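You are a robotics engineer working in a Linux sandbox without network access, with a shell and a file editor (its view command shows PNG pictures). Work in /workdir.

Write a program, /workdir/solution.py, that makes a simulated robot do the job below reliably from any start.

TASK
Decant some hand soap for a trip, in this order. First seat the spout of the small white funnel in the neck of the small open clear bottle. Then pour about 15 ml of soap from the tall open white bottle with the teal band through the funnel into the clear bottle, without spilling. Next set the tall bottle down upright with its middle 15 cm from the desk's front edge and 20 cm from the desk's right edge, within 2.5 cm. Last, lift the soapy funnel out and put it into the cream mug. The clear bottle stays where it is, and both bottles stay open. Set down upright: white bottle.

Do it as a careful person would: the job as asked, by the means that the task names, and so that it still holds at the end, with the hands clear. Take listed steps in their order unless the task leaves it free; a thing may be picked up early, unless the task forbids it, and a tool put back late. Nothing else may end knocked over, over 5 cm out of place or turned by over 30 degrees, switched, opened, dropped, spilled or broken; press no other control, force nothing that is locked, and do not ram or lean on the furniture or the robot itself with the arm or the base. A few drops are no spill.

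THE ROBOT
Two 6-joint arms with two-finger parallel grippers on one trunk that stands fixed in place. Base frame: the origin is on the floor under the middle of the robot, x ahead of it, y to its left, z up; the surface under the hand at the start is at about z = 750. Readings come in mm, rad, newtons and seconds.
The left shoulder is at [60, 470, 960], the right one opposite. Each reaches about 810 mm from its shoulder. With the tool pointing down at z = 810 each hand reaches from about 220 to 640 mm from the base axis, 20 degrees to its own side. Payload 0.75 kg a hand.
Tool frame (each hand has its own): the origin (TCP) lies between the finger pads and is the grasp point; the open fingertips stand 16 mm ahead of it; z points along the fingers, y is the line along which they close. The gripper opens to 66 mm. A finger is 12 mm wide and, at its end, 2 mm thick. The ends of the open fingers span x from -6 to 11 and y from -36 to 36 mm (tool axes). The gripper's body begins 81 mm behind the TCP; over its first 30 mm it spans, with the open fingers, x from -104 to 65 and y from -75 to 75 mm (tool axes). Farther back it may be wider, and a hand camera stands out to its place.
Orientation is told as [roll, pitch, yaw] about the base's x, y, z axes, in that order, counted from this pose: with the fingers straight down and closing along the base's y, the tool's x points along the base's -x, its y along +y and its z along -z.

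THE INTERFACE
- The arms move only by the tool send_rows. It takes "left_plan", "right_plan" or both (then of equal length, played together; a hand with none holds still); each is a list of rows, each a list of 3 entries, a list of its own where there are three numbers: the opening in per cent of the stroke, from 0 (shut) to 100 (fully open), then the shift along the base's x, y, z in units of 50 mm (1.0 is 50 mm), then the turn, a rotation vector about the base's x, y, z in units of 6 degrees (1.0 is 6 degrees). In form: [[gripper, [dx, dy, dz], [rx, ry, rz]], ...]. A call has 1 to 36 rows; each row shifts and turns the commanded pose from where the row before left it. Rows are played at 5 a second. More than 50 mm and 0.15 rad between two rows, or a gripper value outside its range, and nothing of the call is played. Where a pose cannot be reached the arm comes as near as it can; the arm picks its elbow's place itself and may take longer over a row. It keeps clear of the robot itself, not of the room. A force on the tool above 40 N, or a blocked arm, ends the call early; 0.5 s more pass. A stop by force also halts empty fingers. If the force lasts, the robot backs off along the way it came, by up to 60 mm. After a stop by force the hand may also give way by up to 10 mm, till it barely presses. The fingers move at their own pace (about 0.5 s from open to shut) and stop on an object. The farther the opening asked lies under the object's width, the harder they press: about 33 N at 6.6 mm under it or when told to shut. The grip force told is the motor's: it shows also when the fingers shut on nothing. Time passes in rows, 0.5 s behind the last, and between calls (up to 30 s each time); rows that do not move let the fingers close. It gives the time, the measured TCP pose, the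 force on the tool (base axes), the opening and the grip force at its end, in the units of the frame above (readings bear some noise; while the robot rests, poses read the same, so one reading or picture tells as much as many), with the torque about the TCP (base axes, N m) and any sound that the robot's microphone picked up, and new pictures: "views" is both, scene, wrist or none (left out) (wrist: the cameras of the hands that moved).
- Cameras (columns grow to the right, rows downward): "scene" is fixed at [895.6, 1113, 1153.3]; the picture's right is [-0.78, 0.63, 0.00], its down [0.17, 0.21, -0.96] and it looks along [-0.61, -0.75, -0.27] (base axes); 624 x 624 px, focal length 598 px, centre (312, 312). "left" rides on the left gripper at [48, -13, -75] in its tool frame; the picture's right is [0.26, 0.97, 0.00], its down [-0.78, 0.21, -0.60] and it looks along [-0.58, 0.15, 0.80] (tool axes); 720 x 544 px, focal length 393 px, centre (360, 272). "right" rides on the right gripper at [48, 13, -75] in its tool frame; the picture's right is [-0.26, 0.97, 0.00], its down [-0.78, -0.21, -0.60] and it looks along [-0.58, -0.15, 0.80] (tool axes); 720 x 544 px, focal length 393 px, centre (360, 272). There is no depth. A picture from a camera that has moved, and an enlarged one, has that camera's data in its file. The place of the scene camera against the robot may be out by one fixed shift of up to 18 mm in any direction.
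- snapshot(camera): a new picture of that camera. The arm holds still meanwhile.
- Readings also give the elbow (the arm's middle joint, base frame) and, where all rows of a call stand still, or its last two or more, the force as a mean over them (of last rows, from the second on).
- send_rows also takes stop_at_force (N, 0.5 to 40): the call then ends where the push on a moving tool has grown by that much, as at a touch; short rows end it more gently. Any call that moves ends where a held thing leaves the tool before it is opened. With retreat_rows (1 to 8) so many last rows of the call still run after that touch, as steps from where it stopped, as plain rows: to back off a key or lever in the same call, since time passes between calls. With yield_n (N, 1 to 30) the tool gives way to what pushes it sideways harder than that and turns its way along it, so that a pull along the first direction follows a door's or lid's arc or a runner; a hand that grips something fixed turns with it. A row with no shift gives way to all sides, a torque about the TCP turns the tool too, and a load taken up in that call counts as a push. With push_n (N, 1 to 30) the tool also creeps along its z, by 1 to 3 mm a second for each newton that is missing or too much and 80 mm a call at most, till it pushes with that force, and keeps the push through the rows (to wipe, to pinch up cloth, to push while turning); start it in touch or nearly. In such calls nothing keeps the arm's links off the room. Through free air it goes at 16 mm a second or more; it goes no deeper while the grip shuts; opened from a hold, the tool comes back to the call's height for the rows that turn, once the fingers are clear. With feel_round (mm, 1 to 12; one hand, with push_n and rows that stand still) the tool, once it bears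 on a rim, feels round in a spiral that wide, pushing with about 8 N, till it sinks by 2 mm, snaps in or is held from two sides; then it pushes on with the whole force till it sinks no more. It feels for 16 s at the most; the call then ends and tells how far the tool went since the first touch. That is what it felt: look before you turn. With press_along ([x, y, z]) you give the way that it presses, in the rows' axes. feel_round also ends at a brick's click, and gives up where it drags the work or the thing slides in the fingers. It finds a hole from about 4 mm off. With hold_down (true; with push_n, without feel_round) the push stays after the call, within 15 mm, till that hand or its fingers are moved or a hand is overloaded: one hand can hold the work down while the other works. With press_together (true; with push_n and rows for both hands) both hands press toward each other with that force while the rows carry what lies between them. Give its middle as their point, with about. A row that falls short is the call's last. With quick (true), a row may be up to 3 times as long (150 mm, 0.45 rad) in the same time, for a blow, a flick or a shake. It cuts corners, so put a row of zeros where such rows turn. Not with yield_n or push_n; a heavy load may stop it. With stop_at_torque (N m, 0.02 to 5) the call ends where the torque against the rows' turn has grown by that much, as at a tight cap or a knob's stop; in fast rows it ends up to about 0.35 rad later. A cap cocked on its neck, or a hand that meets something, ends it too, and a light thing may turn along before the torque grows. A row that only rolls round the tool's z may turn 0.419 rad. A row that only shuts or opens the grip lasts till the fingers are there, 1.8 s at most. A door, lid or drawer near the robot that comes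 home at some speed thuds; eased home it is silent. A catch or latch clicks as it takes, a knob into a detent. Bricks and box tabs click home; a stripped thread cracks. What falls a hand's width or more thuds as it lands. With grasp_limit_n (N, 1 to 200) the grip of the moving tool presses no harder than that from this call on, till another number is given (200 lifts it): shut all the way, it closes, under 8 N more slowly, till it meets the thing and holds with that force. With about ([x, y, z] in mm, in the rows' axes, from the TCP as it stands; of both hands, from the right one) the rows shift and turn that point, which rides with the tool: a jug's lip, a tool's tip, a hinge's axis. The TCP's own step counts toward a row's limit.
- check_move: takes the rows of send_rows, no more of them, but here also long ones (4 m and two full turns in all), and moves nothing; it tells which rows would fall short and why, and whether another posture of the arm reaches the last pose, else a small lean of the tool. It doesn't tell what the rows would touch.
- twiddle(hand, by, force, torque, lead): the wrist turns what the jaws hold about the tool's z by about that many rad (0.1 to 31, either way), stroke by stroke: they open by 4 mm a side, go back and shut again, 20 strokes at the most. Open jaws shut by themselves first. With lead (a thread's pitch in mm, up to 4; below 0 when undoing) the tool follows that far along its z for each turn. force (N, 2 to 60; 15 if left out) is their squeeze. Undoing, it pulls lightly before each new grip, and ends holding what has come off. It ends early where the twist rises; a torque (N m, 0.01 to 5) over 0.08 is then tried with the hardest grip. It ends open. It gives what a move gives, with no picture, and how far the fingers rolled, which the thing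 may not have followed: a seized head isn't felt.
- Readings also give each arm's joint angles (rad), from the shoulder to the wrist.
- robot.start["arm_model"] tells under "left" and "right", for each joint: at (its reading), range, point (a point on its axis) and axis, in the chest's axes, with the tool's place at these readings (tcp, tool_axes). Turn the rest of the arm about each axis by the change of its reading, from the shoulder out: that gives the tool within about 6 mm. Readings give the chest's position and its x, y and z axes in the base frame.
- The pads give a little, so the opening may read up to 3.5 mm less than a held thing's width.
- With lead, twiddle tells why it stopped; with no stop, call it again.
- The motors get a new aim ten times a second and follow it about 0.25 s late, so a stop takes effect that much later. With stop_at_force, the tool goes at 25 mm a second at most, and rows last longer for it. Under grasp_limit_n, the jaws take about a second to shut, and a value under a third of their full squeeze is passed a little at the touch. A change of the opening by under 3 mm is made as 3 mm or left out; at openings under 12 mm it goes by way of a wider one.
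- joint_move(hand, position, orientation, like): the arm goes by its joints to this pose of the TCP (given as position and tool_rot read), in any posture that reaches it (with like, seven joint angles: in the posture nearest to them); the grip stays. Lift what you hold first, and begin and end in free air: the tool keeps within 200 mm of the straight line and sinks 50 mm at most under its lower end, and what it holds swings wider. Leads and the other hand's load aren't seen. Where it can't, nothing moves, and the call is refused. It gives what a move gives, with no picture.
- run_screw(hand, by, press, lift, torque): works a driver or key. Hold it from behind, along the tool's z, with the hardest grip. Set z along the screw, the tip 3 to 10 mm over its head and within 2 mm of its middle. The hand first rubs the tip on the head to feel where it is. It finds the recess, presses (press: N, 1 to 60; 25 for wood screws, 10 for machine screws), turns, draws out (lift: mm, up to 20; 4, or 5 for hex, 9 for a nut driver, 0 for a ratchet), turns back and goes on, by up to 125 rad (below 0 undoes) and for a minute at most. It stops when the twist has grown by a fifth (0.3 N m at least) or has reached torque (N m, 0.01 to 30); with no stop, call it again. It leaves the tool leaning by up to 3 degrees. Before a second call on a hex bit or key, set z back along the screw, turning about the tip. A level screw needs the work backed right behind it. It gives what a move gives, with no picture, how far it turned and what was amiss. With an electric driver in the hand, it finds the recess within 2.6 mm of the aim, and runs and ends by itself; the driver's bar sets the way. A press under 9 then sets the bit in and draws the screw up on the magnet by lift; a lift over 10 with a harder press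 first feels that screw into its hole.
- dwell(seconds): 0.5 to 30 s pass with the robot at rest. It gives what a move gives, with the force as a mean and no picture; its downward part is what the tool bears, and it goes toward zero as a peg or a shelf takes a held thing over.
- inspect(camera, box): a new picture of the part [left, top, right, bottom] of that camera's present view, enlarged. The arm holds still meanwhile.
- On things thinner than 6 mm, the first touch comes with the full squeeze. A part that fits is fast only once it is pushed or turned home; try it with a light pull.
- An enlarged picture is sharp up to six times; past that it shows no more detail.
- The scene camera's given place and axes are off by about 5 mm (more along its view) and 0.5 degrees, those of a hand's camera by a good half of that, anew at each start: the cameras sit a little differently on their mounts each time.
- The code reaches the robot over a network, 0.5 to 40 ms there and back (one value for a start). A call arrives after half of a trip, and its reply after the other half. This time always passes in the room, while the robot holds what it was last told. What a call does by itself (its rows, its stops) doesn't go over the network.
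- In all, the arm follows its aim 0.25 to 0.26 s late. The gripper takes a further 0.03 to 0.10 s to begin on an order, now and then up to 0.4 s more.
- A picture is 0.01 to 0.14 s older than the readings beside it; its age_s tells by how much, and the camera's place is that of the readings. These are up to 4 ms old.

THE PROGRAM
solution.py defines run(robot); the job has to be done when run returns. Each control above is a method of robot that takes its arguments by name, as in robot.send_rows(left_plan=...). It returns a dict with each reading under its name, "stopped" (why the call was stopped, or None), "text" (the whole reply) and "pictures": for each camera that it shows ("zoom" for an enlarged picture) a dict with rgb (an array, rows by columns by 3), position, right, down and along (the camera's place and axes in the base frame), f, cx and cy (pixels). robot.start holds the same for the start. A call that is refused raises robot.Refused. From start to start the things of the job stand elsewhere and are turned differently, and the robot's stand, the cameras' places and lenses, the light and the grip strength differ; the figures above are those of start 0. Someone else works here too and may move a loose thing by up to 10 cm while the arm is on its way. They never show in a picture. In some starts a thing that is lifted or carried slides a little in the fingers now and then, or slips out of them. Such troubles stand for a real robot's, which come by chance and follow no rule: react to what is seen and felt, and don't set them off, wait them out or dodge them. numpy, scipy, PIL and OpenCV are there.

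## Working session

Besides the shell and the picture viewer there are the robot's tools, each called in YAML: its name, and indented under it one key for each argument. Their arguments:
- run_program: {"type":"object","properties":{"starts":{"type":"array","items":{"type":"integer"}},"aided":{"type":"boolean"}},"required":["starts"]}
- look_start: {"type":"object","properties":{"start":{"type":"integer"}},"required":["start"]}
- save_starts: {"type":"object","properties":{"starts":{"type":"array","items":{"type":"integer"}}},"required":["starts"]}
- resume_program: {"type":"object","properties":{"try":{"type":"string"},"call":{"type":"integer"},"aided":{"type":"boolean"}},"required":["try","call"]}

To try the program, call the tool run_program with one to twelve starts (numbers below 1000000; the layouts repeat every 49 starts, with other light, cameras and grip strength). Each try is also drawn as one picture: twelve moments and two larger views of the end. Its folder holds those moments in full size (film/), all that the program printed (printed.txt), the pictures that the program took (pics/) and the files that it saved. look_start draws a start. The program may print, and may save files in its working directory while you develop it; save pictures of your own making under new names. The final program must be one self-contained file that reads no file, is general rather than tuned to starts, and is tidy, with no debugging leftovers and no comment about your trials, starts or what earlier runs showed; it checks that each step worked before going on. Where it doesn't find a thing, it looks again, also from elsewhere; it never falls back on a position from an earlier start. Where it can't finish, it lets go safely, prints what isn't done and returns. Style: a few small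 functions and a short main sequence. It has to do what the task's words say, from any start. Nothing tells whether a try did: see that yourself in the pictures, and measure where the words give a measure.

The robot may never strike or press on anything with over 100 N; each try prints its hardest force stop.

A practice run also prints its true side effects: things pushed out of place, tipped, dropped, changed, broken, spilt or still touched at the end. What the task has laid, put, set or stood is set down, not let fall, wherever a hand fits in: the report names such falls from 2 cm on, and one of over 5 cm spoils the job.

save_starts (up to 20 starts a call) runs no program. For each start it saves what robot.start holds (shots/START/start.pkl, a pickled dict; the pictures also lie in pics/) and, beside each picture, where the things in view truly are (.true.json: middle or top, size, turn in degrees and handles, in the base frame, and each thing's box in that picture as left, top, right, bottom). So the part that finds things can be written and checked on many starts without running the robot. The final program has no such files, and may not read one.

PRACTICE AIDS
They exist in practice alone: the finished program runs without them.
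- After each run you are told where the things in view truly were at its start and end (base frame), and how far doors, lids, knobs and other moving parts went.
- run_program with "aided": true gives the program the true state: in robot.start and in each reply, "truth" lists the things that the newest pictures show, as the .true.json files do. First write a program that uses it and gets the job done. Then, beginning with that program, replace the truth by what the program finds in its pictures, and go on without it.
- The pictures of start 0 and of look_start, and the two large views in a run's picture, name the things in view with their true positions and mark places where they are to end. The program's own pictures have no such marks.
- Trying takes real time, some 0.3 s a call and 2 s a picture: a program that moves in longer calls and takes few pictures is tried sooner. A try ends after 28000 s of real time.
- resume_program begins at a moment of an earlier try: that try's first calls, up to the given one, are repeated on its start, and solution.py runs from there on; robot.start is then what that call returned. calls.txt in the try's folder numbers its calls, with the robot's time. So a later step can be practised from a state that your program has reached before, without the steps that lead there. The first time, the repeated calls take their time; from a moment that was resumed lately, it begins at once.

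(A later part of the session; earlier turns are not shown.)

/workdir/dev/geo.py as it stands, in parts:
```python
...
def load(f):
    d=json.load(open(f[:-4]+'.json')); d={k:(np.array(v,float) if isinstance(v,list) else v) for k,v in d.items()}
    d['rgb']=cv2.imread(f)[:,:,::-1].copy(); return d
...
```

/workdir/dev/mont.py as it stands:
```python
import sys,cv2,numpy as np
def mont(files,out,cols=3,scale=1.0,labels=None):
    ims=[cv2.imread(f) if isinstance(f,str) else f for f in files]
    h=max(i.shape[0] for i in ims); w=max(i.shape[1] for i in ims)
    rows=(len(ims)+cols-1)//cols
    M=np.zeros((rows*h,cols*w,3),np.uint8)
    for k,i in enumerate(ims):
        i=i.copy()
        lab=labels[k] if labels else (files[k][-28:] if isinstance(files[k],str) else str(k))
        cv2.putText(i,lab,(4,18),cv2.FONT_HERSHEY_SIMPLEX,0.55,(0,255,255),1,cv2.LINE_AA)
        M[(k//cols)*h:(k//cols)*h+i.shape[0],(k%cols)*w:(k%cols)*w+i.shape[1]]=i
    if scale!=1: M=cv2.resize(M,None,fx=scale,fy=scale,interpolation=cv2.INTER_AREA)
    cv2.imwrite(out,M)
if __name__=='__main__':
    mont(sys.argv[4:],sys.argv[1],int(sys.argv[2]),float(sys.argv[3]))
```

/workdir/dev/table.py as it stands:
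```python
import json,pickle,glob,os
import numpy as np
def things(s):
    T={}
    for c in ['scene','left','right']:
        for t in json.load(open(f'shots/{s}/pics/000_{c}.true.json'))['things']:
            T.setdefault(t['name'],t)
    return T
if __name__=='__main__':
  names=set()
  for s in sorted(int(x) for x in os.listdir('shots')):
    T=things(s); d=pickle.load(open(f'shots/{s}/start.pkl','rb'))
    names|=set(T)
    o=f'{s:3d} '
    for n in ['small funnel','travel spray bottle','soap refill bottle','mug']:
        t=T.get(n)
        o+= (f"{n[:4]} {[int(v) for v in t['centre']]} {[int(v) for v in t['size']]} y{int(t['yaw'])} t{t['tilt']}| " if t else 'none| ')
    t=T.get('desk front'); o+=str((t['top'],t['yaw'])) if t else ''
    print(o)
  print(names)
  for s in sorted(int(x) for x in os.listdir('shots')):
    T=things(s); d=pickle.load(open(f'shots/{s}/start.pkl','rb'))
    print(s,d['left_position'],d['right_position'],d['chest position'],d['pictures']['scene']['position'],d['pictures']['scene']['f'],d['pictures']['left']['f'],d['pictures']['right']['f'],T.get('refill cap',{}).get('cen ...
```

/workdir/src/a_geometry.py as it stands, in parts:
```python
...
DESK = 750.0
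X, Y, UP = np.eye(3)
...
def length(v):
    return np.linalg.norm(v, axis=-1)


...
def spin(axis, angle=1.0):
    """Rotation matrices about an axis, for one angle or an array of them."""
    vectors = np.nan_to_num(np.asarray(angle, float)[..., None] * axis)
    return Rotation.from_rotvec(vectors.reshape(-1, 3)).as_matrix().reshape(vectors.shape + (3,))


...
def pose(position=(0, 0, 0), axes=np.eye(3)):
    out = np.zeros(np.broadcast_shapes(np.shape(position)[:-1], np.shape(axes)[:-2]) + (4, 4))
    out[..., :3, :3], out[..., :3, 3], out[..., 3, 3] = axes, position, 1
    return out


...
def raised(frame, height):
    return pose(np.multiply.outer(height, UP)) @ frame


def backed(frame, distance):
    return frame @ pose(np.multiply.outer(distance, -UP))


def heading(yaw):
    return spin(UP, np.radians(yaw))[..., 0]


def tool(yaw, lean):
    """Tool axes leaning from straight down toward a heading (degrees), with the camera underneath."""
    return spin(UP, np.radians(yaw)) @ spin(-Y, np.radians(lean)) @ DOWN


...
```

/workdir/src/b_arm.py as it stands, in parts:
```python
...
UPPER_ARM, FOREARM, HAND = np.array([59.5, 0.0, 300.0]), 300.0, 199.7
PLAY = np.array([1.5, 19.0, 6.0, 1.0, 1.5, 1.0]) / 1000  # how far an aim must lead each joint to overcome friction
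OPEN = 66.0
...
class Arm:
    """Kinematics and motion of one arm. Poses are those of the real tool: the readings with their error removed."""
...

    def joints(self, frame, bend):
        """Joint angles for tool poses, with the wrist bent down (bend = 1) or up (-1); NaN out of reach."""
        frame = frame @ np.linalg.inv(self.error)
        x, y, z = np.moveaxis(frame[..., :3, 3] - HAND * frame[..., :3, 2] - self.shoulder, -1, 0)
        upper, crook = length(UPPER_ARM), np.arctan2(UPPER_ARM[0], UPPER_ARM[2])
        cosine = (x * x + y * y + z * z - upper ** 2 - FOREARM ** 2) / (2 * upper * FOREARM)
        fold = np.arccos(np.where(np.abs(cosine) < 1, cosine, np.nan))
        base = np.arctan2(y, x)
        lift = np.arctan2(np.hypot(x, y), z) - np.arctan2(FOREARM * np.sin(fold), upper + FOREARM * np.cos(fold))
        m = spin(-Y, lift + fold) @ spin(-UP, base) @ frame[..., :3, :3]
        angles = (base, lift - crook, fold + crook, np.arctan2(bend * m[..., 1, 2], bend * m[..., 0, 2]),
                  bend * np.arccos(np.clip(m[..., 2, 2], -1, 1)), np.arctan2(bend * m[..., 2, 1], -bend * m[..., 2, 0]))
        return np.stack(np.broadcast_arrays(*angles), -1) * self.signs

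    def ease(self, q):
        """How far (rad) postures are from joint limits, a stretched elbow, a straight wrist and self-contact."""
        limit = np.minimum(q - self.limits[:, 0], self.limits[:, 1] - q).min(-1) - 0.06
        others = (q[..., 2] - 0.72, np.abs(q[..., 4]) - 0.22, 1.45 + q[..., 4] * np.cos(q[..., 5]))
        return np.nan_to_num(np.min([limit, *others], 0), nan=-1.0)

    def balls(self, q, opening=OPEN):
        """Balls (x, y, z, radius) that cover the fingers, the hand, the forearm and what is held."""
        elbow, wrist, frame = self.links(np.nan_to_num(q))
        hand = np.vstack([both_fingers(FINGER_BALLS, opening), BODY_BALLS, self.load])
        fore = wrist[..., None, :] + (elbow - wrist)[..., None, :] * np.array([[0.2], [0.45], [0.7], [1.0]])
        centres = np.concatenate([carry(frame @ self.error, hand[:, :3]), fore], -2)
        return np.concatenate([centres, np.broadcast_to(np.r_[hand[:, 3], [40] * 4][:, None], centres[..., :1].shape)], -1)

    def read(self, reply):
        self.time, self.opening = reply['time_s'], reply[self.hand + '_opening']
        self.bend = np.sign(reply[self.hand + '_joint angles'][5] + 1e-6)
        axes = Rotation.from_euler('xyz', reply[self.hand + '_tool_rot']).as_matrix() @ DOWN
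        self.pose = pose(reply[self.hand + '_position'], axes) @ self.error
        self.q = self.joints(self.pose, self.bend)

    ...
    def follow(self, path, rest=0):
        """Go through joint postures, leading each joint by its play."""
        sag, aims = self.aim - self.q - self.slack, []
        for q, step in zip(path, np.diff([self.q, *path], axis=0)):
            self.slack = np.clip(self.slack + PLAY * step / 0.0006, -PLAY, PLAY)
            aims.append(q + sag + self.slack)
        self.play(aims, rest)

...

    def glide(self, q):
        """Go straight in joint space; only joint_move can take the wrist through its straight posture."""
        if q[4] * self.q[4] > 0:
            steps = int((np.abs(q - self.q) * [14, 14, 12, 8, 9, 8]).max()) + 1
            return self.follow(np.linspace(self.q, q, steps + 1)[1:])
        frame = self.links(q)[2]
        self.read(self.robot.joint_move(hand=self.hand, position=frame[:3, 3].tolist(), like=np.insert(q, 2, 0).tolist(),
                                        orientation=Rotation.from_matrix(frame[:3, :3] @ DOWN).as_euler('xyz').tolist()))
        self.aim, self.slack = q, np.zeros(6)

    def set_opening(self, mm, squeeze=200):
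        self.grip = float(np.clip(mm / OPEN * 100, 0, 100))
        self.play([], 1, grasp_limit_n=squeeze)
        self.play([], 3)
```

```bash
cd /workdir; cp src/b_arm.py dev/b_arm_twobend.py
python3 - <<'E'
import re
s=open('src/b_arm.py').read()
s=s.replace('PLAY = np.array([1.5, 19.0,','PLAY = np.array([1.5, 21.0,')
s=s.replace('''    def joints(self, frame, bend):
        """Joint angles for tool poses, with the wrist bent down (bend = 1) or up (-1); NaN out of reach."""''','''    def joints(self, frame):
        """Joint angles for tool poses, with the wrist always bent the same way; NaN out of reach."""''')
s=s.replace('''        angles = (base, lift - crook, fold + crook, np.arctan2(bend * m[..., 1, 2], bend * m[..., 0, 2]),
                  bend * np.arccos(np.clip(m[..., 2, 2], -1, 1)), np.arctan2(bend * m[..., 2, 1], -bend * m[..., 2, 0]))
        return np.stack(np.broadcast_arrays(*angles), -1) * self.signs''','''        return np.stack([base, lift - crook, fold + crook, np.arctan2(m[..., 1, 2], m[..., 0, 2]),
                         np.arccos(np.clip(m[..., 2, 2], -1, 1)), np.arctan2(m[..., 2, 1], -m[..., 2, 0])], -1) * self.signs''')
s=s.replace("np.abs(q[..., 4]) - 0.22","q[..., 4] - 0.22")
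s=s.replace("        self.bend = np.sign(reply[self.hand + '_joint angles'][5] + 1e-6)\n","")
s=s.replace(", self.bend)",")")
a=s.index("    def glide"); b=s.index("    def set_opening")
s=s[:a]+'''    def glide(self, q):
        """Go straight in joint space."""
        steps = int((np.abs(q - self.q) * [14, 14, 12, 8, 9, 8]).max()) + 1
        self.follow(np.linspace(self.q, q, steps + 1)[1:])

'''+s[b:]
open('src/b_arm.py','w').write(s)
E
cat > dev/fake.py <<'E'
import sys,pickle,json; sys.path.insert(0,'/workdir/dev')
from table import things
import numpy as np
class Fake:
    class Refused(Exception): pass
    def __init__(self,s): self.start=pickle.load(open(f'/workdir/shots/{s}/start.pkl','rb'))
def layout(s):
    T=things(s%49); g=lambda n:np.array(T[n]['centre'][:2]+[750.])
    m=g('mug'); a=np.radians(T['mug']['yaw']); m=m-19*np.array([np.cos(a),np.sin(a),0])
    d=T['desk front']['top'] if 'desk front' in T else [320,230]
    return dict(funnel=g('small funnel'),clear=g('travel spray bottle'),tall=g('soap refill bottle'),mug=m,corner=np.array([d[0]-130,d[1]-630,750.]))
E
cat > dev/f1.py <<'E'
import os; os.chdir('/workdir')
exec(open('src/a_geometry.py').read()+open('src/b_arm.py').read())
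from fake import *
np.set_printoptions(precision=2,suppress=True,linewidth=200)
BULK=dict(funnel=[(26,58)],clear=[(15,78)],tall=[(35,150),(14,180)],mug=[(39,95),(78,88)])
def clearance(P,balls,skip=()):
    c,(x,y,z,r)=balls[...,:3],np.moveaxis(balls,-1,0)
    back=P['clear'][0]
    gaps=[z-DESK,np.maximum(x-165,z-833),np.maximum(back+70-x,z-855),np.maximum(back+150-x,z-960)]
    for n,b in BULK.items():
        if n not in skip:
            d=c-P[n]; gaps+=[np.hypot(np.maximum(length(d[...,:2])-R,0),np.maximum(d[...,2]-h,0)) for R,h in b]
    return (np.min(gaps,0)-r).min(-1)
def margin(P,arm,frames,skip=(),opening=66):
    q=arm.joints(frames); m=np.minimum(clearance(P,arm.balls(q,opening),skip),20+100*arm.ease(q)).min(-1)
    return np.where(np.abs(np.diff(q,axis=-2)).max((-1,-2))<0.7,m,-99)
yaw,lean=np.meshgrid(np.arange(-180,180,10.),np.arange(10,71,5.))
G=pose([0,0,55])@backed(pose(axes=tool(yaw,lean)),8)
def approach(g): return np.stack([backed(g,70),backed(g,35),g,raised(g,40)],-3)
if __name__=='__main__':
 for s in range(49):
    P=layout(s); rb=Fake(s); o=f'{s:2d}'
    for hand in ('left','right'):
        A=Arm(rb,hand)
        pick=margin(P,A,approach(pose(P['funnel'])@G),['funnel']); put=margin(P,A,approach(pose(P['clear']+52*UP)@G),['funnel','clear'])
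        sc=np.minimum(np.minimum(pick.max(1),put.max(1)),30); k=np.argmax(sc-0.2*abs(lean[:,0]-28))
        o+=f' | {hand} in {sc[k]:4.0f} lean {lean[k,0]:.0f} yaw {yaw[k,pick[k].argmax()]:4.0f} {yaw[k,put[k].argmax()]:4.0f}'
        Q=dict(P,tall=P['corner']+[150,200,0])
        put=margin(Q,A,approach(pose(P['clear']+52*UP)@G),['funnel','clear']).max(1); mug=margin(Q,A,approach(pose(P['mug']+40*UP)@G),['funnel','mug']).max(1)
        sc=np.minimum(np.minimum(put,np.array([mug[max(0,i-6):i+1].max() for i in range(len(mug))])),30); k=np.argmax(sc-0.2*lean[:,0])
        o+=f' out {sc[k]:4.0f} lean {lean[k,0]:.0f}'
    print(o)
E
python3 dev/f1.py
```

```text
 0 | left in   23 lean 45 yaw   30  -60 out   30 lean 45 | right in    5 lean 20 yaw   60   30 out   30 lean 40
 1 | left in   23 lean 45 yaw   60  -60 out   30 lean 25 | right in    9 lean 40 yaw   80  130 out  -99 lean 10
 2 | left in   30 lean 30 yaw   50  -20 out   29 lean 10 | right in   29 lean 50 yaw   50  -10 out  -99 lean 10
 3 | left in   14 lean 25 yaw   30  -70 out   30 lean 30 | right in    5 lean 20 yaw   50   70 out   30 lean 55
 4 | left in   18 lean 45 yaw -110  -70 out   30 lean 45 | right in    2 lean 50 yaw  100  110 out   30 lean 20
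 5 | left in   30 lean 30 yaw -120  -10 out   30 lean 15 | right in   30 lean 30 yaw   30   10 out    1 lean 70
 6 | left in   26 lean 35 yaw -120  -60 out   30 lean 35 | right in  -99 lean 30 yaw -180    0 out   28 lean 60
 7 | left in   28 lean 40 yaw -150  -50 out   30 lean 25 | right in   14 lean 30 yaw   50   80 out    8 lean 70
 8 | left in   30 lean 45 yaw   20  -50 out   30 lean 45 | right in   30 lean 30 yaw   30  -30 out   29 lean 60
 9 | left in   30 lean 30 yaw   40  -40 out   30 lean 30 | right in   16 lean 35 yaw   60   20 out  -99 lean 10
10 | left in   30 lean 35 yaw   70  -40 out   30 lean 35 | right in   30 lean 40 yaw   70   20 out   24 lean 60
11 | left in   30 lean 30 yaw  -80  -20 out   30 lean 15 | right in  -99 lean 30 yaw -180   40 out   30 lean 35
12 | left in   24 lean 60 yaw -100  -40 out   25 lean 65 | right in   24 lean 20 yaw   50   10 out   21 lean 55
13 | left in   30 lean 30 yaw -160  -20 out   30 lean 25 | right in   30 lean 30 yaw   80   30 out   30 lean 60
14 | left in   30 lean 25 yaw   50  -20 out   30 lean 15 | right in   30 lean 30 yaw  110  -10 out    1 lean 70
15 | left in   26 lean 30 yaw   40  -50 out   30 lean 35 | right in   30 lean 30 yaw  100  -30 out   30 lean 35
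16 | left in   30 lean 45 yaw -100  -50 out   30 lean 45 | right in    7 lean 55 yaw   60  -20 out   30 lean 15
17 | left in   30 lean 50 yaw  -10  -40 out   30 lean 50 | right in   27 lean 25 yaw   60    0 out  -99 lean 10
18 | left in   30 lean 50 yaw    0  -40 out   30 lean 50 | right in   30 lean 30 yaw    0   10 out   30 lean 40
19 | left in   23 lean 35 yaw -140  -60 out   30 lean 40 | right in   -1 lean 45 yaw  100  120 out   30 lean 30
20 | left in   25 lean 15 yaw   20  -50 out   30 lean 20 | right in   30 lean 30 yaw  120   10 out   29 lean 55
21 | left in  -99 lean 30 yaw  -90 -180 out  -99 lean 10 | right in   19 lean 25 yaw   50    0 out   29 lean 50
22 | left in   27 lean 45 yaw -140  -50 out   30 lean 45 | right in   30 lean 30 yaw   90  -30 out   29 lean 20
23 | left in   13 lean 65 yaw -130  -60 out   25 lean 65 | right in    8 lean 20 yaw   90   60 out   30 lean 30
24 | left in   30 lean 40 yaw  -20  -40 out   30 lean 40 | right in   30 lean 30 yaw  110    0 out  -99 lean 10
25 | left in   30 lean 40 yaw   10  -40 out   30 lean 40 | right in   30 lean 40 yaw   20   30 out   30 lean 40
26 | left in   30 lean 30 yaw -120  -30 out   30 lean 20 | right in   30 lean 30 yaw   30   20 out  -99 lean 10
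27 | left in   29 lean 40 yaw -110  -50 out   30 lean 40 | right in   29 lean 40 yaw  -30  -50 out   27 lean 40
28 | left in   30 lean 40 yaw  -10  -40 out   30 lean 40 | right in   26 lean 35 yaw   60    0 out  -99 lean 10
29 | left in   29 lean 35 yaw -180  -40 out   30 lean 35 | right in   30 lean 25 yaw  130  -50 out   17 lean 70
30 | left in   26 lean 35 yaw  -80  -60 out   30 lean 35 | right in   23 lean 15 yaw   70   10 out   30 lean 30
31 | left in   30 lean 35 yaw   30  -40 out   30 lean 35 | right in   30 lean 25 yaw   30   10 out   30 lean 60
32 | left in   25 lean 65 yaw   20  -60 out   26 lean 65 | right in    7 lean 30 yaw   50    0 out   26 lean 65
33 | left in   30 lean 30 yaw   30  -30 out   30 lean 25 | right in   30 lean 30 yaw   30   20 out    3 lean 70
34 | left in   26 lean 30 yaw   70  -60 out   30 lean 20 | right in   14 lean 20 yaw   70   80 out   20 lean 65
35 | left in   22 lean 40 yaw -100  -70 out   30 lean 40 | right in   15 lean 20 yaw   10   60 out  -99 lean 10
36 | left in   30 lean 30 yaw -170  -30 out   30 lean 30 | right in   30 lean 30 yaw   60   20 out  -99 lean 10
37 | left in   30 lean 30 yaw -100  -20 out   30 lean 25 | right in   21 lean 40 yaw   40   30 out  -99 lean 10
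38 | left in   26 lean 35 yaw    0  -60 out   30 lean 35 | right in   26 lean 10 yaw  -10   10 out   30 lean 30
39 | left in   30 lean 30 yaw    0  -20 out   30 lean 15 | right in   23 lean 40 yaw   30   20 out  -99 lean 10
40 | left in   14 lean 25 yaw   80  -10 out   30 lean 10 | right in   14 lean 30 yaw   80   20 out   30 lean 35
41 | left in   30 lean 40 yaw   50  -30 out   30 lean 40 | right in    9 lean 70 yaw   50    0 out  -99 lean 10
42 | left in   14 lean 30 yaw   80  -50 out   30 lean 35 | right in   21 lean 30 yaw  100  -40 out   30 lean 60
43 | left in   26 lean 50 yaw -100  -60 out   29 lean 50 | right in   28 lean 10 yaw  -50   10 out  -99 lean 10
44 | left in   29 lean 50 yaw    0  -50 out   29 lean 50 | right in   20 lean 20 yaw   60   10 out  -99 lean 10
45 | left in   30 lean 30 yaw  -90  -40 out   30 lean 30 | right in  -99 lean 30 yaw -180   10 out   30 lean 35
46 | left in   30 lean 30 yaw -110  -30 out   30 lean 25 | right in  -99 lean 30 yaw -180   30 out   30 lean 35
47 | left in   30 lean 30 yaw   40  -10 out   30 lean 15 | right in   30 lean 40 yaw   60   30 out  -99 lean 10
48 | left in   30 lean 35 yaw   60  -50 out   30 lean 35 | right in   26 lean 20 yaw   60   10 out   17 lean 70
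```

```bash
cd /workdir; cat > dev/f2.py <<'E'
exec(open('/workdir/dev/f1.py').read().split("if __name__")[0])
def hold(yaw,lean): return pose([0,0,171])@backed(pose(axes=tool(yaw,lean)),8)
def tipped(mouth,h,tilt):
    d=heading(h)[:,None]; tilt=np.asarray(tilt,float)
    lip=mouth+np.multiply.outer(40+np.maximum(70-tilt,0)*0.7,UP)-d*np.maximum(50-tilt,0)[:,None]*0.8
    return pose(lip,spin(np.cross(UP,d),np.radians(tilt)))@pose(-13.5*d-180*UP)
Y_=np.arange(-60,151,5.)
for s in range(49):
    P=layout(s); rb=Fake(s); o=f'{s:2d}'; A=Arm(rb,'right')
    for side in (1,-1):
      lean=85
      G=hold(Y_,lean)
      pick=pose(P['tall'])@G; put=pose(P['corner']+[150,200,0])@G
      ap=lambda g:np.stack([raised(backed(g,60),40),backed(g,45),g,raised(g,40)],-3)
      A.load=np.zeros((0,4))
      m1=margin(P,A,ap(pick),['tall']);m3=margin(P,A,ap(put),['tall'])
      fr=tipped(P['clear']+110*UP,Y_+side*80,np.arange(0,111,10))@G[:,None]
      m2=margin(P,A,fr,['tall','funnel'],27)
      k=m2.argmax(); q=A.joints(fr[k]); sg=np.sign(q[0,3])
      m1=np.where(np.sign(A.joints(pick)[:,3])==sg,m1,-99); m3=np.where(np.sign(A.joints(put)[:,3])==sg,m3,-99)
      rg=lambda m:f'{m.max():3.0f}[{Y_[m>15].min():.0f},{Y_[m>15].max():.0f}]' if m.max()>15 else f'{m.max():3.0f}'
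      o+=f' | pick {rg(m1)} pour {rg(m2)} put {rg(m3)}'
    az=lambda p:int(np.degrees(np.arctan2(*(p-A.shoulder)[1::-1])))
    print(o,az(P['tall']),az(P['clear']),az(P['corner']+[150,200,0]))
E
python3 dev/f2.py
```

```text
 0 | pick  66[-45,30] pour  53[-5,30] put  38[-60,25] | pick  62[45,120] pour  18[50,85] put  38[55,140] 37 40 39
 1 | pick  44[-50,40] pour  55[-15,35] put  22[-50,35] | pick  46[60,130] pour  16[60,85] put  32[75,150] 50 48 54
 2 | pick  39[-50,40] pour  53[0,40] put  22[-50,35] | pick  44[65,135] pour  16[65,85] put  32[75,150] 51 51 54
 3 | pick  62[-40,35] pour  53[-5,35] put  33[-50,35] | pick  60[55,125] pour  16[55,85] put  37[65,150] 46 45 48
 4 | pick  51[-55,35] pour  47[-20,30] put  26[-55,25] | pick  49[55,135] pour  16[55,85] put  31[65,145] 44 41 43
 5 | pick  42[-55,35] pour  55[-5,40] put  22[-30,25] | pick  42[60,125] pour  16[60,85] put  25[75,130] 46 50 49
 6 | pick  61[-40,35] pour  53[0,35] put  33[-50,35] | pick  59[55,135] pour  16[55,85] put  37[65,150] 45 44 48
 7 | pick  60[-40,40] pour  49[0,35] put  33[-50,35] | pick  59[55,130] pour  16[55,85] put  37[65,150] 47 46 48
 8 | pick  37[-60,25] pour  55[-25,30] put  25[-40,15] | pick  37[55,135] pour  16[55,85] put  25[60,120] 38 40 38
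 9 | pick  64[-40,35] pour  44[10,35] put  45[-55,30] | pick  66[50,125] pour  16[55,80] put  45[55,145] 41 44 44
10 | pick  56[-55,30] pour  46[5,35] put  38[-60,25] | pick  53[50,135] pour  16[55,85] put  38[55,140] 40 44 39
11 | pick  59[-40,40] pour  44[10,40] put  33[-50,35] | pick  56[60,135] pour  16[60,85] put  37[65,150] 48 49 48
12 | pick  43[-60,20] pour  55[-25,25] put  25[-40,15] | pick  43[45,130] pour  18[50,85] put  25[60,120] 34 36 38
13 | pick  48[-55,35] pour  49[0,35] put  26[-55,25] | pick  46[55,135] pour  16[60,85] put  31[65,145] 44 47 43
14 | pick  34[-50,35] pour  55[-10,40] put  22[-30,25] | pick  40[65,135] pour  16[65,85] put  25[75,130] 50 50 49
15 | pick  34[-60,25] pour  54[-25,35] put  20[-15,15] | pick  34[55,125] pour  16[60,85] put  20[75,105] 40 45 43
16 | pick  45[-60,25] pour  55[-15,30] put  25[-40,15] | pick  45[50,135] pour  17[50,85] put  25[60,120] 38 40 38
17 | pick  39[-60,25] pour  55[-25,25] put  25[-40,15] | pick  39[50,135] pour  16[50,85] put  25[60,120] 38 39 38
18 | pick  54[-60,20] pour  52[-10,30] put  32[-60,15] | pick  51[40,125] pour  18[50,85] put  32[50,135] 30 39 33
19 | pick  49[-55,35] pour  55[-20,30] put  26[-55,25] | pick  47[55,130] pour  16[55,85] put  31[65,145] 44 42 43
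20 | pick  37[-55,30] pour  55[-5,40] put  22[-30,25] | pick  39[60,130] pour  16[60,85] put  25[75,130] 44 49 49
21 | pick  53[-60,20] pour  54[-20,20] put  32[-60,15] | pick  53[40,130] pour  23[45,85] put  32[50,135] 31 32 33
22 | pick  43[-60,25] pour  55[-20,30] put  25[-40,15] | pick  43[50,125] pour  16[55,85] put  25[60,120] 35 41 38
23 | pick  64[-50,30] pour  52[-10,25] put  38[-60,25] | pick  64[45,125] pour  18[45,85] put  38[55,140] 37 36 39
24 | pick  38[-60,25] pour  55[-15,30] put  25[-40,15] | pick  38[50,135] pour  16[55,85] put  25[60,120] 37 43 38
25 | pick  60[-50,25] pour  45[10,35] put  38[-60,25] | pick  60[45,125] pour  16[50,75] put  38[55,140] 36 42 39
26 | pick  56[-50,35] pour  52[5,40] put  33[-50,35] | pick  53[55,125] pour  16[60,85] put  37[65,150] 44 48 48
27 | pick  35[-60,25] pour  55[-35,30] put  20[-15,15] | pick  35[55,125] pour  16[55,85] put  20[75,105] 40 42 43
28 | pick  57[-50,30] pour  50[0,30] put  38[-60,25] | pick  55[50,135] pour  16[55,85] put  38[55,140] 40 42 39
29 | pick  34[-60,25] pour  55[-30,30] put  20[-15,15] | pick  34[60,125] pour  16[60,85] put  20[75,105] 41 44 43
30 | pick  52[-55,35] pour  55[-15,30] put  26[-55,25] | pick  49[55,130] pour  16[55,85] put  31[65,145] 43 43 43
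31 | pick  47[-55,35] pour  55[-10,35] put  26[-55,25] | pick  46[55,135] pour  16[55,85] put  31[65,145] 44 44 43
32 | pick  62[-50,30] pour  51[-10,25] put  38[-60,25] | pick  62[45,125] pour  18[50,85] put  38[55,140] 37 36 39
33 | pick  55[-55,30] pour  54[-5,35] put  26[-55,25] | pick  51[50,125] pour  16[60,85] put  31[65,145] 41 46 43
34 | pick  54[-45,40] pour  55[-5,40] put  22[-50,35] | pick  51[60,125] pour  16[60,85] put  32[75,150] 49 49 54
35 | pick  61[-45,35] pour  54[-10,30] put  33[-50,35] | pick  58[55,135] pour  16[55,85] put  37[65,150] 45 42 48
36 | pick  49[-60,30] pour  54[-5,35] put  26[-55,25] | pick  47[50,125] pour  16[55,85] put  31[65,145] 39 45 43
37 | pick  63[-40,35] pour  42[15,40] put  45[-55,30] | pick  62[55,130] pour  16[55,80] put  45[55,145] 44 47 44
38 | pick  41[-55,35] pour  55[-25,35] put  22[-30,25] | pick  42[60,130] pour  16[60,85] put  25[75,130] 46 45 49
39 | pick  60[-40,40] pour  43[15,40] put  33[-50,35] | pick  59[55,135] pour  16[60,85] put  37[65,150] 48 49 48
40 | pick  47[-50,35] pour  41[0,40] put  22[-50,35] | pick  45[60,130] pour  16[65,85] put  32[75,150] 49 51 54
41 | pick  61[-50,30] pour  44[10,35] put  38[-60,25] | pick  59[45,125] pour  16[55,75] put  38[55,140] 38 43 39
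42 | pick  36[-60,25] pour  55[-25,30] put  20[-15,15] | pick  36[55,125] pour  16[60,85] put  20[75,105] 40 45 43
43 | pick  41[-60,25] pour  55[-30,25] put  25[-40,15] | pick  41[50,130] pour  16[50,85] put  25[60,120] 38 38 38
44 | pick  59[-55,30] pour  52[-10,30] put  38[-60,25] | pick  57[45,130] pour  18[50,85] put  38[55,140] 37 39 39
45 | pick  55[-50,35] pour  53[-5,35] put  33[-50,35] | pick  52[55,135] pour  16[55,85] put  37[65,150] 46 45 48
46 | pick  55[-55,30] pour  34[0,35] put  26[-55,25] | pick  51[50,125] pour  16[60,85] put  31[65,145] 41 47 43
47 | pick  61[-45,35] pour  44[15,40] put  33[-50,35] | pick  58[55,130] pour  16[60,85] put  37[65,150] 45 49 48
48 | pick  50[-55,35] pour  55[-10,35] put  26[-55,25] | pick  48[55,130] pour  16[55,85] put  31[65,145] 44 44 43
```

```bash
cd /workdir; cat > dev/e12.py <<'E'
import pickle
np.set_printoptions(precision=2,suppress=True,linewidth=200)
SURVEY=[(340,60,1060,-20,22),(420,130,1060,-100,12),(440,260,1060,-70,28),(390,330,1080,-25,0),(290,290,1080,20,10),(300,400,1100,-30,20)]
def run(robot):
    arms=Arm(robot,'left'),Arm(robot,'right'); log=[]
    def shot(A):
        r=robot.snapshot(camera=A.hand); log.append(dict(hand=A.hand,pose=A.pose,q=A.q,opening=A.opening,pic=r['pictures'][A.hand],truth=r.get('truth')))
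    for A in arms: log.append(dict(hand=A.hand,pose=A.pose,q=A.q,opening=A.opening,pic=robot.start['pictures'][A.hand],truth=robot.start.get('truth')))
    arms[1].glide(arms[1].joints(pose([300,-400,1100],tool(30,20))))
    for A in arms:
        for x,y,z,yaw,lean in SURVEY:
            q=A.joints(pose([x,y*A.side,z],tool(yaw*A.side,lean)))
            if A.ease(q)<-.1: print('skip',A.hand,x,y,q); continue
            A.glide(q); shot(A)
    pickle.dump(log,open('log.pkl','wb'))
E
cat src/a_geometry.py src/b_arm.py dev/e12.py > solution.py
python3 - <<'E'
exec(open('/workdir/solution.py').read())
import sys; sys.path.insert(0,'dev')
from fake import *
A=Arm(Fake(0),'left')
for x,y,z,yaw,lean in SURVEY:
    q=A.joints(pose([x,y,z],tool(yaw,lean))); print(q,A.ease(q))
E
```

```text
[ 1.07  0.27  1.26 -0.26  1.33  0.75] 0.5377937247455054
[ 0.68  0.42  1.    0.18  1.62 -1.04] 0.2756047449544098
[ 0.34  0.03  1.61  0.4   1.2  -0.97] 0.8898023710708005
[ 0.4  -0.    1.51 -0.    1.64 -0.04] 0.5032207003842917
[ 0.77 -0.28  1.81 -0.16  1.53  1.12] 0.6054897128570003
[ 0.2  -0.57  2.    0.11  1.38 -0.33] 0.7545446623884979
```

run_program:
  starts: [0,3,9,12,15,21,27,39]
  aided: true

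```text
start 0: the program ran to its end; ended at 35 s after 25 calls; force stops 0; side effects: none; picture: runs/025_start0/film.png
truly, at the start (base frame, mm): small funnel middle [440.0, 28.0, 779.0], turned 177.0 degrees; travel spray bottle middle [543.0, -57.0, 789.0], turned -28.0 degrees; soap refill bottle middle [492.0, -137.0, 840.0], turned 0.0 degrees; desk front top [370.0, 230.0, 750.0], turned -90.0 degrees; mug middle [353.0, 156.0, 797.0], turned -54.0 degrees; refill cap middle [550.0, -280.0, 759.0], turned -90.0 degrees; clear sprayer hood middle [670.0, -49.0, 836.0], turned -90.0 degrees; sprayer button middle [670.0, -49.0, 837.0], slid to -0.0 (shut 0.0, open 4.0); sprayer top middle [670.0, -49.0, 790.0], turned -90.0 degrees
truly, at the end (base frame, mm): small funnel middle [440.0, 28.0, 779.0], turned 177.0 degrees; travel spray bottle middle [543.0, -57.0, 789.0], turned -28.0 degrees; soap refill bottle middle [492.0, -137.0, 840.0], turned 0.0 degrees; desk front top [370.0, 230.0, 750.0], turned -90.0 degrees; mug middle [353.0, 156.0, 797.0], turned -54.0 degrees; refill cap middle [550.0, -280.0, 759.0], turned -90.0 degrees
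truly, parts that move: sprayer button slides from 0 (shut) to 4 (open) mm: -0 at the start, -0 to -0 on the way, -0 at the end; hand soap pump slides from 0 (shut) to 13 (open) mm: -0 at the start, -0 to -0 on the way, -0 at the end

start 3: the program ran to its end; ended at 35 s after 25 calls; force stops 0; side effects: none; picture: runs/025_start3/film.png
truly, at the start (base frame, mm): small funnel middle [432.0, 57.0, 779.0], turned 1.0 degrees; travel spray bottle middle [496.0, -21.0, 789.0], turned 145.0 degrees; soap refill bottle middle [425.0, -87.0, 840.0], turned 92.0 degrees; desk front top [320.0, 280.0, 750.0], turned -90.0 degrees; mug middle [352.0, 178.0, 797.0], turned -112.0 degrees; clear sprayer hood middle [620.0, 1.0, 836.0], turned -90.0 degrees; sprayer button middle [620.0, 1.0, 837.0], slid to -0.0 (shut 0.0, open 4.0); sprayer top middle [620.0, 1.0, 790.0], turned -90.0 degrees; refill cap middle [500.0, -230.0, 759.0], turned -90.0 degrees; crumpled tissue middle [622.0, 319.0, 757.0], its own corners [[555.0, 332.0, 760.0], [608.0, 255.0, 758.0], [688.0, 299.0, 756.0], [653.0, 386.0, 755.0]], 74% lying open
truly, at the end (base frame, mm): small funnel middle [432.0, 57.0, 779.0], turned 1.0 degrees; travel spray bottle middle [496.0, -21.0, 789.0], turned 145.0 degrees; soap refill bottle middle [425.0, -87.0, 840.0], turned 92.0 degrees; desk front top [320.0, 280.0, 750.0], turned -90.0 degrees; mug middle [352.0, 178.0, 797.0], turned -112.0 degrees; refill cap middle [500.0, -230.0, 759.0], turned -90.0 degrees
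truly, parts that move: sprayer button slides from 0 (shut) to 4 (open) mm: -0 at the start, -0 to -0 on the way, -0 at the end; hand soap pump slides from 0 (shut) to 13 (open) mm: -0 at the start, -0 to -0 on the way, -0 at the end

start 9: the program ran to its end; ended at 35 s after 25 calls; force stops 0; side effects: none; picture: runs/025_start9/film.png
truly, at the start (base frame, mm): small funnel middle [350.0, 124.0, 779.0], turned 76.0 degrees; travel spray bottle middle [545.0, 12.0, 789.0], turned 145.0 degrees; soap refill bottle middle [474.0, -104.0, 840.0], turned -111.0 degrees; desk front top [370.0, 280.0, 750.0], turned -90.0 degrees; mug middle [320.0, 296.0, 797.0], turned 171.0 degrees; refill cap middle [550.0, -230.0, 759.0], turned -90.0 degrees; clear sprayer hood middle [670.0, 1.0, 836.0], turned -90.0 degrees; sprayer button middle [670.0, 1.0, 837.0], slid to -0.0 (shut 0.0, open 4.0); sprayer top middle [670.0, 1.0, 790.0], turned -90.0 degrees
truly, at the end (base frame, mm): small funnel middle [350.0, 124.0, 779.0], turned 76.0 degrees; travel spray bottle middle [545.0, 12.0, 789.0], turned 145.0 degrees; soap refill bottle middle [474.0, -104.0, 840.0], turned -111.0 degrees; desk front top [370.0, 280.0, 750.0], turned -90.0 degrees; mug middle [320.0, 296.0, 797.0], turned 171.0 degrees
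truly, parts that move: sprayer button slides from 0 (shut) to 4 (open) mm: -0 at the start, -0 to -0 on the way, -0 at the end; hand soap pump slides from 0 (shut) to 13 (open) mm: -0 at the start, -0 to -0 on the way, -0 at the end

start 12: the program ran to its end; ended at 34 s after 25 calls; force stops 0; side effects: none; picture: runs/025_start12/film.png
truly, at the start (base frame, mm): small funnel middle [441.0, 48.0, 779.0], turned -56.0 degrees; travel spray bottle middle [522.0, -127.0, 789.0], turned 31.0 degrees; soap refill bottle middle [433.0, -214.0, 840.0], turned -59.0 degrees; desk front top [320.0, 180.0, 750.0], turned -90.0 degrees; mug middle [262.0, 233.0, 797.0], turned -52.0 degrees; refill cap middle [500.0, -330.0, 759.0], turned -90.0 degrees; clear sprayer hood middle [620.0, -99.0, 836.0], turned -90.0 degrees; sprayer button middle [620.0, -99.0, 837.0], slid to -0.0 (shut 0.0, open 4.0); hand soap pump middle [726.0, -286.0, 937.0], slid to -0.0 (shut 0.0, open 13.0); sprayer top middle [620.0, -100.0, 790.0], turned -90.0 degrees
truly, at the end (base frame, mm): small funnel middle [441.0, 48.0, 779.0], turned -56.0 degrees; travel spray bottle middle [522.0, -127.0, 789.0], turned 31.0 degrees; soap refill bottle middle [433.0, -214.0, 840.0], turned -59.0 degrees; desk front top [320.0, 180.0, 750.0], turned -90.0 degrees; mug middle [262.0, 233.0, 797.0], turned -52.0 degrees; refill cap middle [500.0, -330.0, 759.0], turned -90.0 degrees
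truly, parts that move: sprayer button slides from 0 (shut) to 4 (open) mm: -0 at the start, -0 to -0 on the way, -0 at the end; hand soap pump slides from 0 (shut) to 13 (open) mm: -0 at the start, -0 to -0 on the way, -0 at the end

start 15: the program ran to its end; ended at 35 s after 25 calls; force stops 0; side effects: none; picture: runs/025_start15/film.png
truly, at the start (base frame, mm): small funnel middle [284.0, 8.0, 779.0], turned -128.0 degrees; travel spray bottle middle [437.0, -80.0, 789.0], turned 44.0 degrees; soap refill bottle middle [371.0, -204.0, 840.0], turned -107.0 degrees; desk front top [270.0, 180.0, 750.0], turned -90.0 degrees; mug middle [332.0, 143.0, 797.0], turned -167.0 degrees; clear sprayer hood middle [570.0, -99.0, 836.0], turned -90.0 degrees; sprayer button middle [570.0, -99.0, 837.0], slid to -0.0 (shut 0.0, open 4.0); sprayer top middle [570.0, -100.0, 790.0], turned -90.0 degrees; crumpled tissue middle [572.0, 219.0, 757.0], its own corners [[505.0, 232.0, 760.0], [558.0, 155.0, 758.0], [638.0, 199.0, 756.0], [603.0, 286.0, 755.0]], 74% lying open; pointed cap middle [676.0, -165.0, 841.0], turned -90.0 degrees; refill cap middle [450.0, -330.0, 759.0], turned -90.0 degrees; leather pouch middle [703.0, -2.0, 789.0]; hand soap pump middle [676.0, -286.0, 937.0], slid to -0.0 (shut 0.0, open 13.0)
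truly, at the end (base frame, mm): small funnel middle [284.0, 8.0, 779.0], turned -128.0 degrees; travel spray bottle middle [437.0, -80.0, 789.0], turned 44.0 degrees; soap refill bottle middle [371.0, -204.0, 840.0], turned -107.0 degrees; mug middle [332.0, 143.0, 797.0], turned -167.0 degrees; refill cap middle [450.0, -330.0, 759.0], turned -90.0 degrees; hand soap pump middle [676.0, -286.0, 937.0], slid to -0.0 (shut 0.0, open 13.0); tissue middle [558.0, 429.0, 754.0], its own corners [[510.0, 529.0, 750.0], [479.0, 343.0, 754.0], [538.0, 412.0, 761.0], [647.0, 504.0, 751.0]], 85% lying open
truly, parts that move: sprayer button slides from 0 (shut) to 4 (open) mm: -0 at the start, -0 to -0 on the way, -0 at the end; hand soap pump slides from 0 (shut) to 13 (open) mm: -0 at the start, -0 to -0 on the way, -0 at the end

start 21: the program ran to its end; ended at 35 s after 25 calls; force stops 0; side effects: none; picture: runs/025_start21/film.png
truly, at the start (base frame, mm): small funnel middle [476.0, 54.0, 779.0], turned 172.0 degrees; travel spray bottle middle [578.0, -137.0, 789.0], turned -58.0 degrees; soap refill bottle middle [474.0, -216.0, 840.0], turned -88.0 degrees; desk front top [370.0, 180.0, 750.0], turned -90.0 degrees; mug middle [277.0, 203.0, 797.0], turned -90.0 degrees; refill cap middle [550.0, -330.0, 759.0], turned -90.0 degrees; clear sprayer hood middle [670.0, -99.0, 836.0], turned -90.0 degrees; sprayer button middle [670.0, -99.0, 837.0], slid to -0.0 (shut 0.0, open 4.0); hand soap pump middle [776.0, -286.0, 937.0], slid to -0.0 (shut 0.0, open 13.0); sprayer top middle [670.0, -100.0, 790.0], turned -90.0 degrees; hand soap bottle collar middle [784.0, -293.0, 836.0], turned -132.0 degrees; pointed cap middle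 [776.0, -165.0, 841.0], turned -90.0 degrees; round cap middle [783.0, -200.0, 829.0], turned -82.0 degrees; hand soap bottle middle [784.0, -293.0, 828.0], turned -132.0 degrees
truly, at the end (base frame, mm): small funnel middle [476.0, 54.0, 779.0], turned 172.0 degrees; travel spray bottle middle [578.0, -137.0, 789.0], turned -58.0 degrees; soap refill bottle middle [474.0, -216.0, 840.0], turned -88.0 degrees; desk front top [370.0, 180.0, 750.0], turned -90.0 degrees; mug middle [277.0, 203.0, 797.0], turned -90.0 degrees; refill cap middle [550.0, -330.0, 759.0], turned -90.0 degrees
truly, parts that move: sprayer button slides from 0 (shut) to 4 (open) mm: -0 at the start, -0 to -0 on the way, -0 at the end; hand soap pump slides from 0 (shut) to 13 (open) mm: -0 at the start, -0 to -0 on the way, -0 at the end

start 27: the program ran to its end; ended at 34 s after 25 calls; force stops 0; side effects: none; picture: runs/025_start27/film.png
truly, at the start (base frame, mm): small funnel middle [335.0, -36.0, 779.0], turned 27.0 degrees; travel spray bottle middle [449.0, -113.0, 789.0], turned 101.0 degrees; soap refill bottle middle [377.0, -203.0, 840.0], turned -71.0 degrees; desk front top [270.0, 180.0, 750.0], turned -90.0 degrees; mug middle [258.0, 208.0, 797.0], turned 49.0 degrees; clear sprayer hood middle [570.0, -99.0, 836.0], turned -90.0 degrees; sprayer button middle [570.0, -99.0, 837.0], slid to -0.0 (shut 0.0, open 4.0); sprayer top middle [570.0, -100.0, 790.0], turned -90.0 degrees; refill cap middle [450.0, -330.0, 759.0], turned -90.0 degrees; crumpled tissue middle [572.0, 219.0, 757.0], its own corners [[505.0, 232.0, 760.0], [558.0, 155.0, 758.0], [638.0, 199.0, 756.0], [603.0, 286.0, 755.0]], 74% lying open; hand soap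 pump middle [676.0, -286.0, 937.0], slid to -0.0 (shut 0.0, open 13.0); leather pouch middle [703.0, -2.0, 789.0]; hand soap bottle collar middle [684.0, -293.0, 836.0], turned -132.0 degrees; pointed cap middle [676.0, -165.0, 841.0], turned -90.0 degrees
truly, at the end (base frame, mm): small funnel middle [335.0, -36.0, 779.0], turned 27.0 degrees; travel spray bottle middle [449.0, -113.0, 789.0], turned 101.0 degrees; soap refill bottle middle [377.0, -203.0, 840.0], turned -71.0 degrees; desk front top [270.0, 180.0, 750.0], turned -90.0 degrees; mug middle [258.0, 208.0, 797.0], turned 49.0 degrees; refill cap middle [450.0, -330.0, 759.0], turned -90.0 degrees; hand soap pump middle [676.0, -286.0, 937.0], slid to -0.0 (shut 0.0, open 13.0); tissue middle [558.0, 429.0, 754.0], its own corners [[510.0, 529.0, 750.0], [479.0, 343.0, 754.0], [538.0, 412.0, 761.0], [647.0, 504.0, 751.0]], 85% lying open
truly, parts that move: sprayer button slides from 0 (shut) to 4 (open) mm: -0 at the start, -0 to -0 on the way, -0 at the end; hand soap pump slides from 0 (shut) to 13 (open) mm: -0 at the start, -0 to -0 on the way, -0 at the end

start 39: the program ran to its end; ended at 35 s after 25 calls; force stops 0; side effects: none; picture: runs/025_start39/film.png
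truly, at the start (base frame, mm): small funnel middle [410.0, 102.0, 779.0], turned -143.0 degrees; travel spray bottle middle [505.0, 53.0, 789.0], turned 59.0 degrees; soap refill bottle middle [409.0, -81.0, 840.0], turned -79.0 degrees; desk front top [320.0, 280.0, 750.0], turned -90.0 degrees; mug middle [360.0, 420.0, 797.0], turned 16.0 degrees; refill cap middle [500.0, -230.0, 759.0], turned -90.0 degrees; clear sprayer hood middle [620.0, 1.0, 836.0], turned -90.0 degrees; sprayer button middle [620.0, 1.0, 837.0], slid to -0.0 (shut 0.0, open 4.0); sprayer top middle [620.0, 1.0, 790.0], turned -90.0 degrees
truly, at the end (base frame, mm): small funnel middle [410.0, 102.0, 779.0], turned -143.0 degrees; travel spray bottle middle [505.0, 53.0, 789.0], turned 59.0 degrees; soap refill bottle middle [409.0, -81.0, 840.0], turned -79.0 degrees; mug middle [360.0, 420.0, 797.0], turned 16.0 degrees; refill cap middle [500.0, -230.0, 759.0], turned -90.0 degrees
truly, parts that move: sprayer button slides from 0 (shut) to 4 (open) mm: -0 at the start, -0 to -0 on the way, -0 at the end; hand soap pump slides from 0 (shut) to 13 (open) mm: -0 at the start, -0 to -0 on the way, -0 at the end
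```

```bash
cd /workdir; ls runs/025_start15 runs/025_start15/pics | head -50; python3 dev/mont.py dev/m.png 4 0.62 $(ls runs/025_start15/pics/*_left.png runs/025_start15/pics/*_right.png)
```

```text
runs/025_start15:
calls.txt
film
film.png
log.pkl
pics
printed.txt
solution.py

runs/025_start15/pics:
000_left.json
000_left.png
000_right.json
000_right.png
000_scene.json
000_scene.png
003_left.json
003_left.png
006_left.json
006_left.png
008_left.json
008_left.png
010_left.json
010_left.png
013_left.json
013_left.png
015_left.json
015_left.png
018_right.json
018_right.png
020_right.json
020_right.png
023_right.json
023_right.png
025_right.json
025_right.png
027_right.json
027_right.png
030_right.json
030_right.png
```

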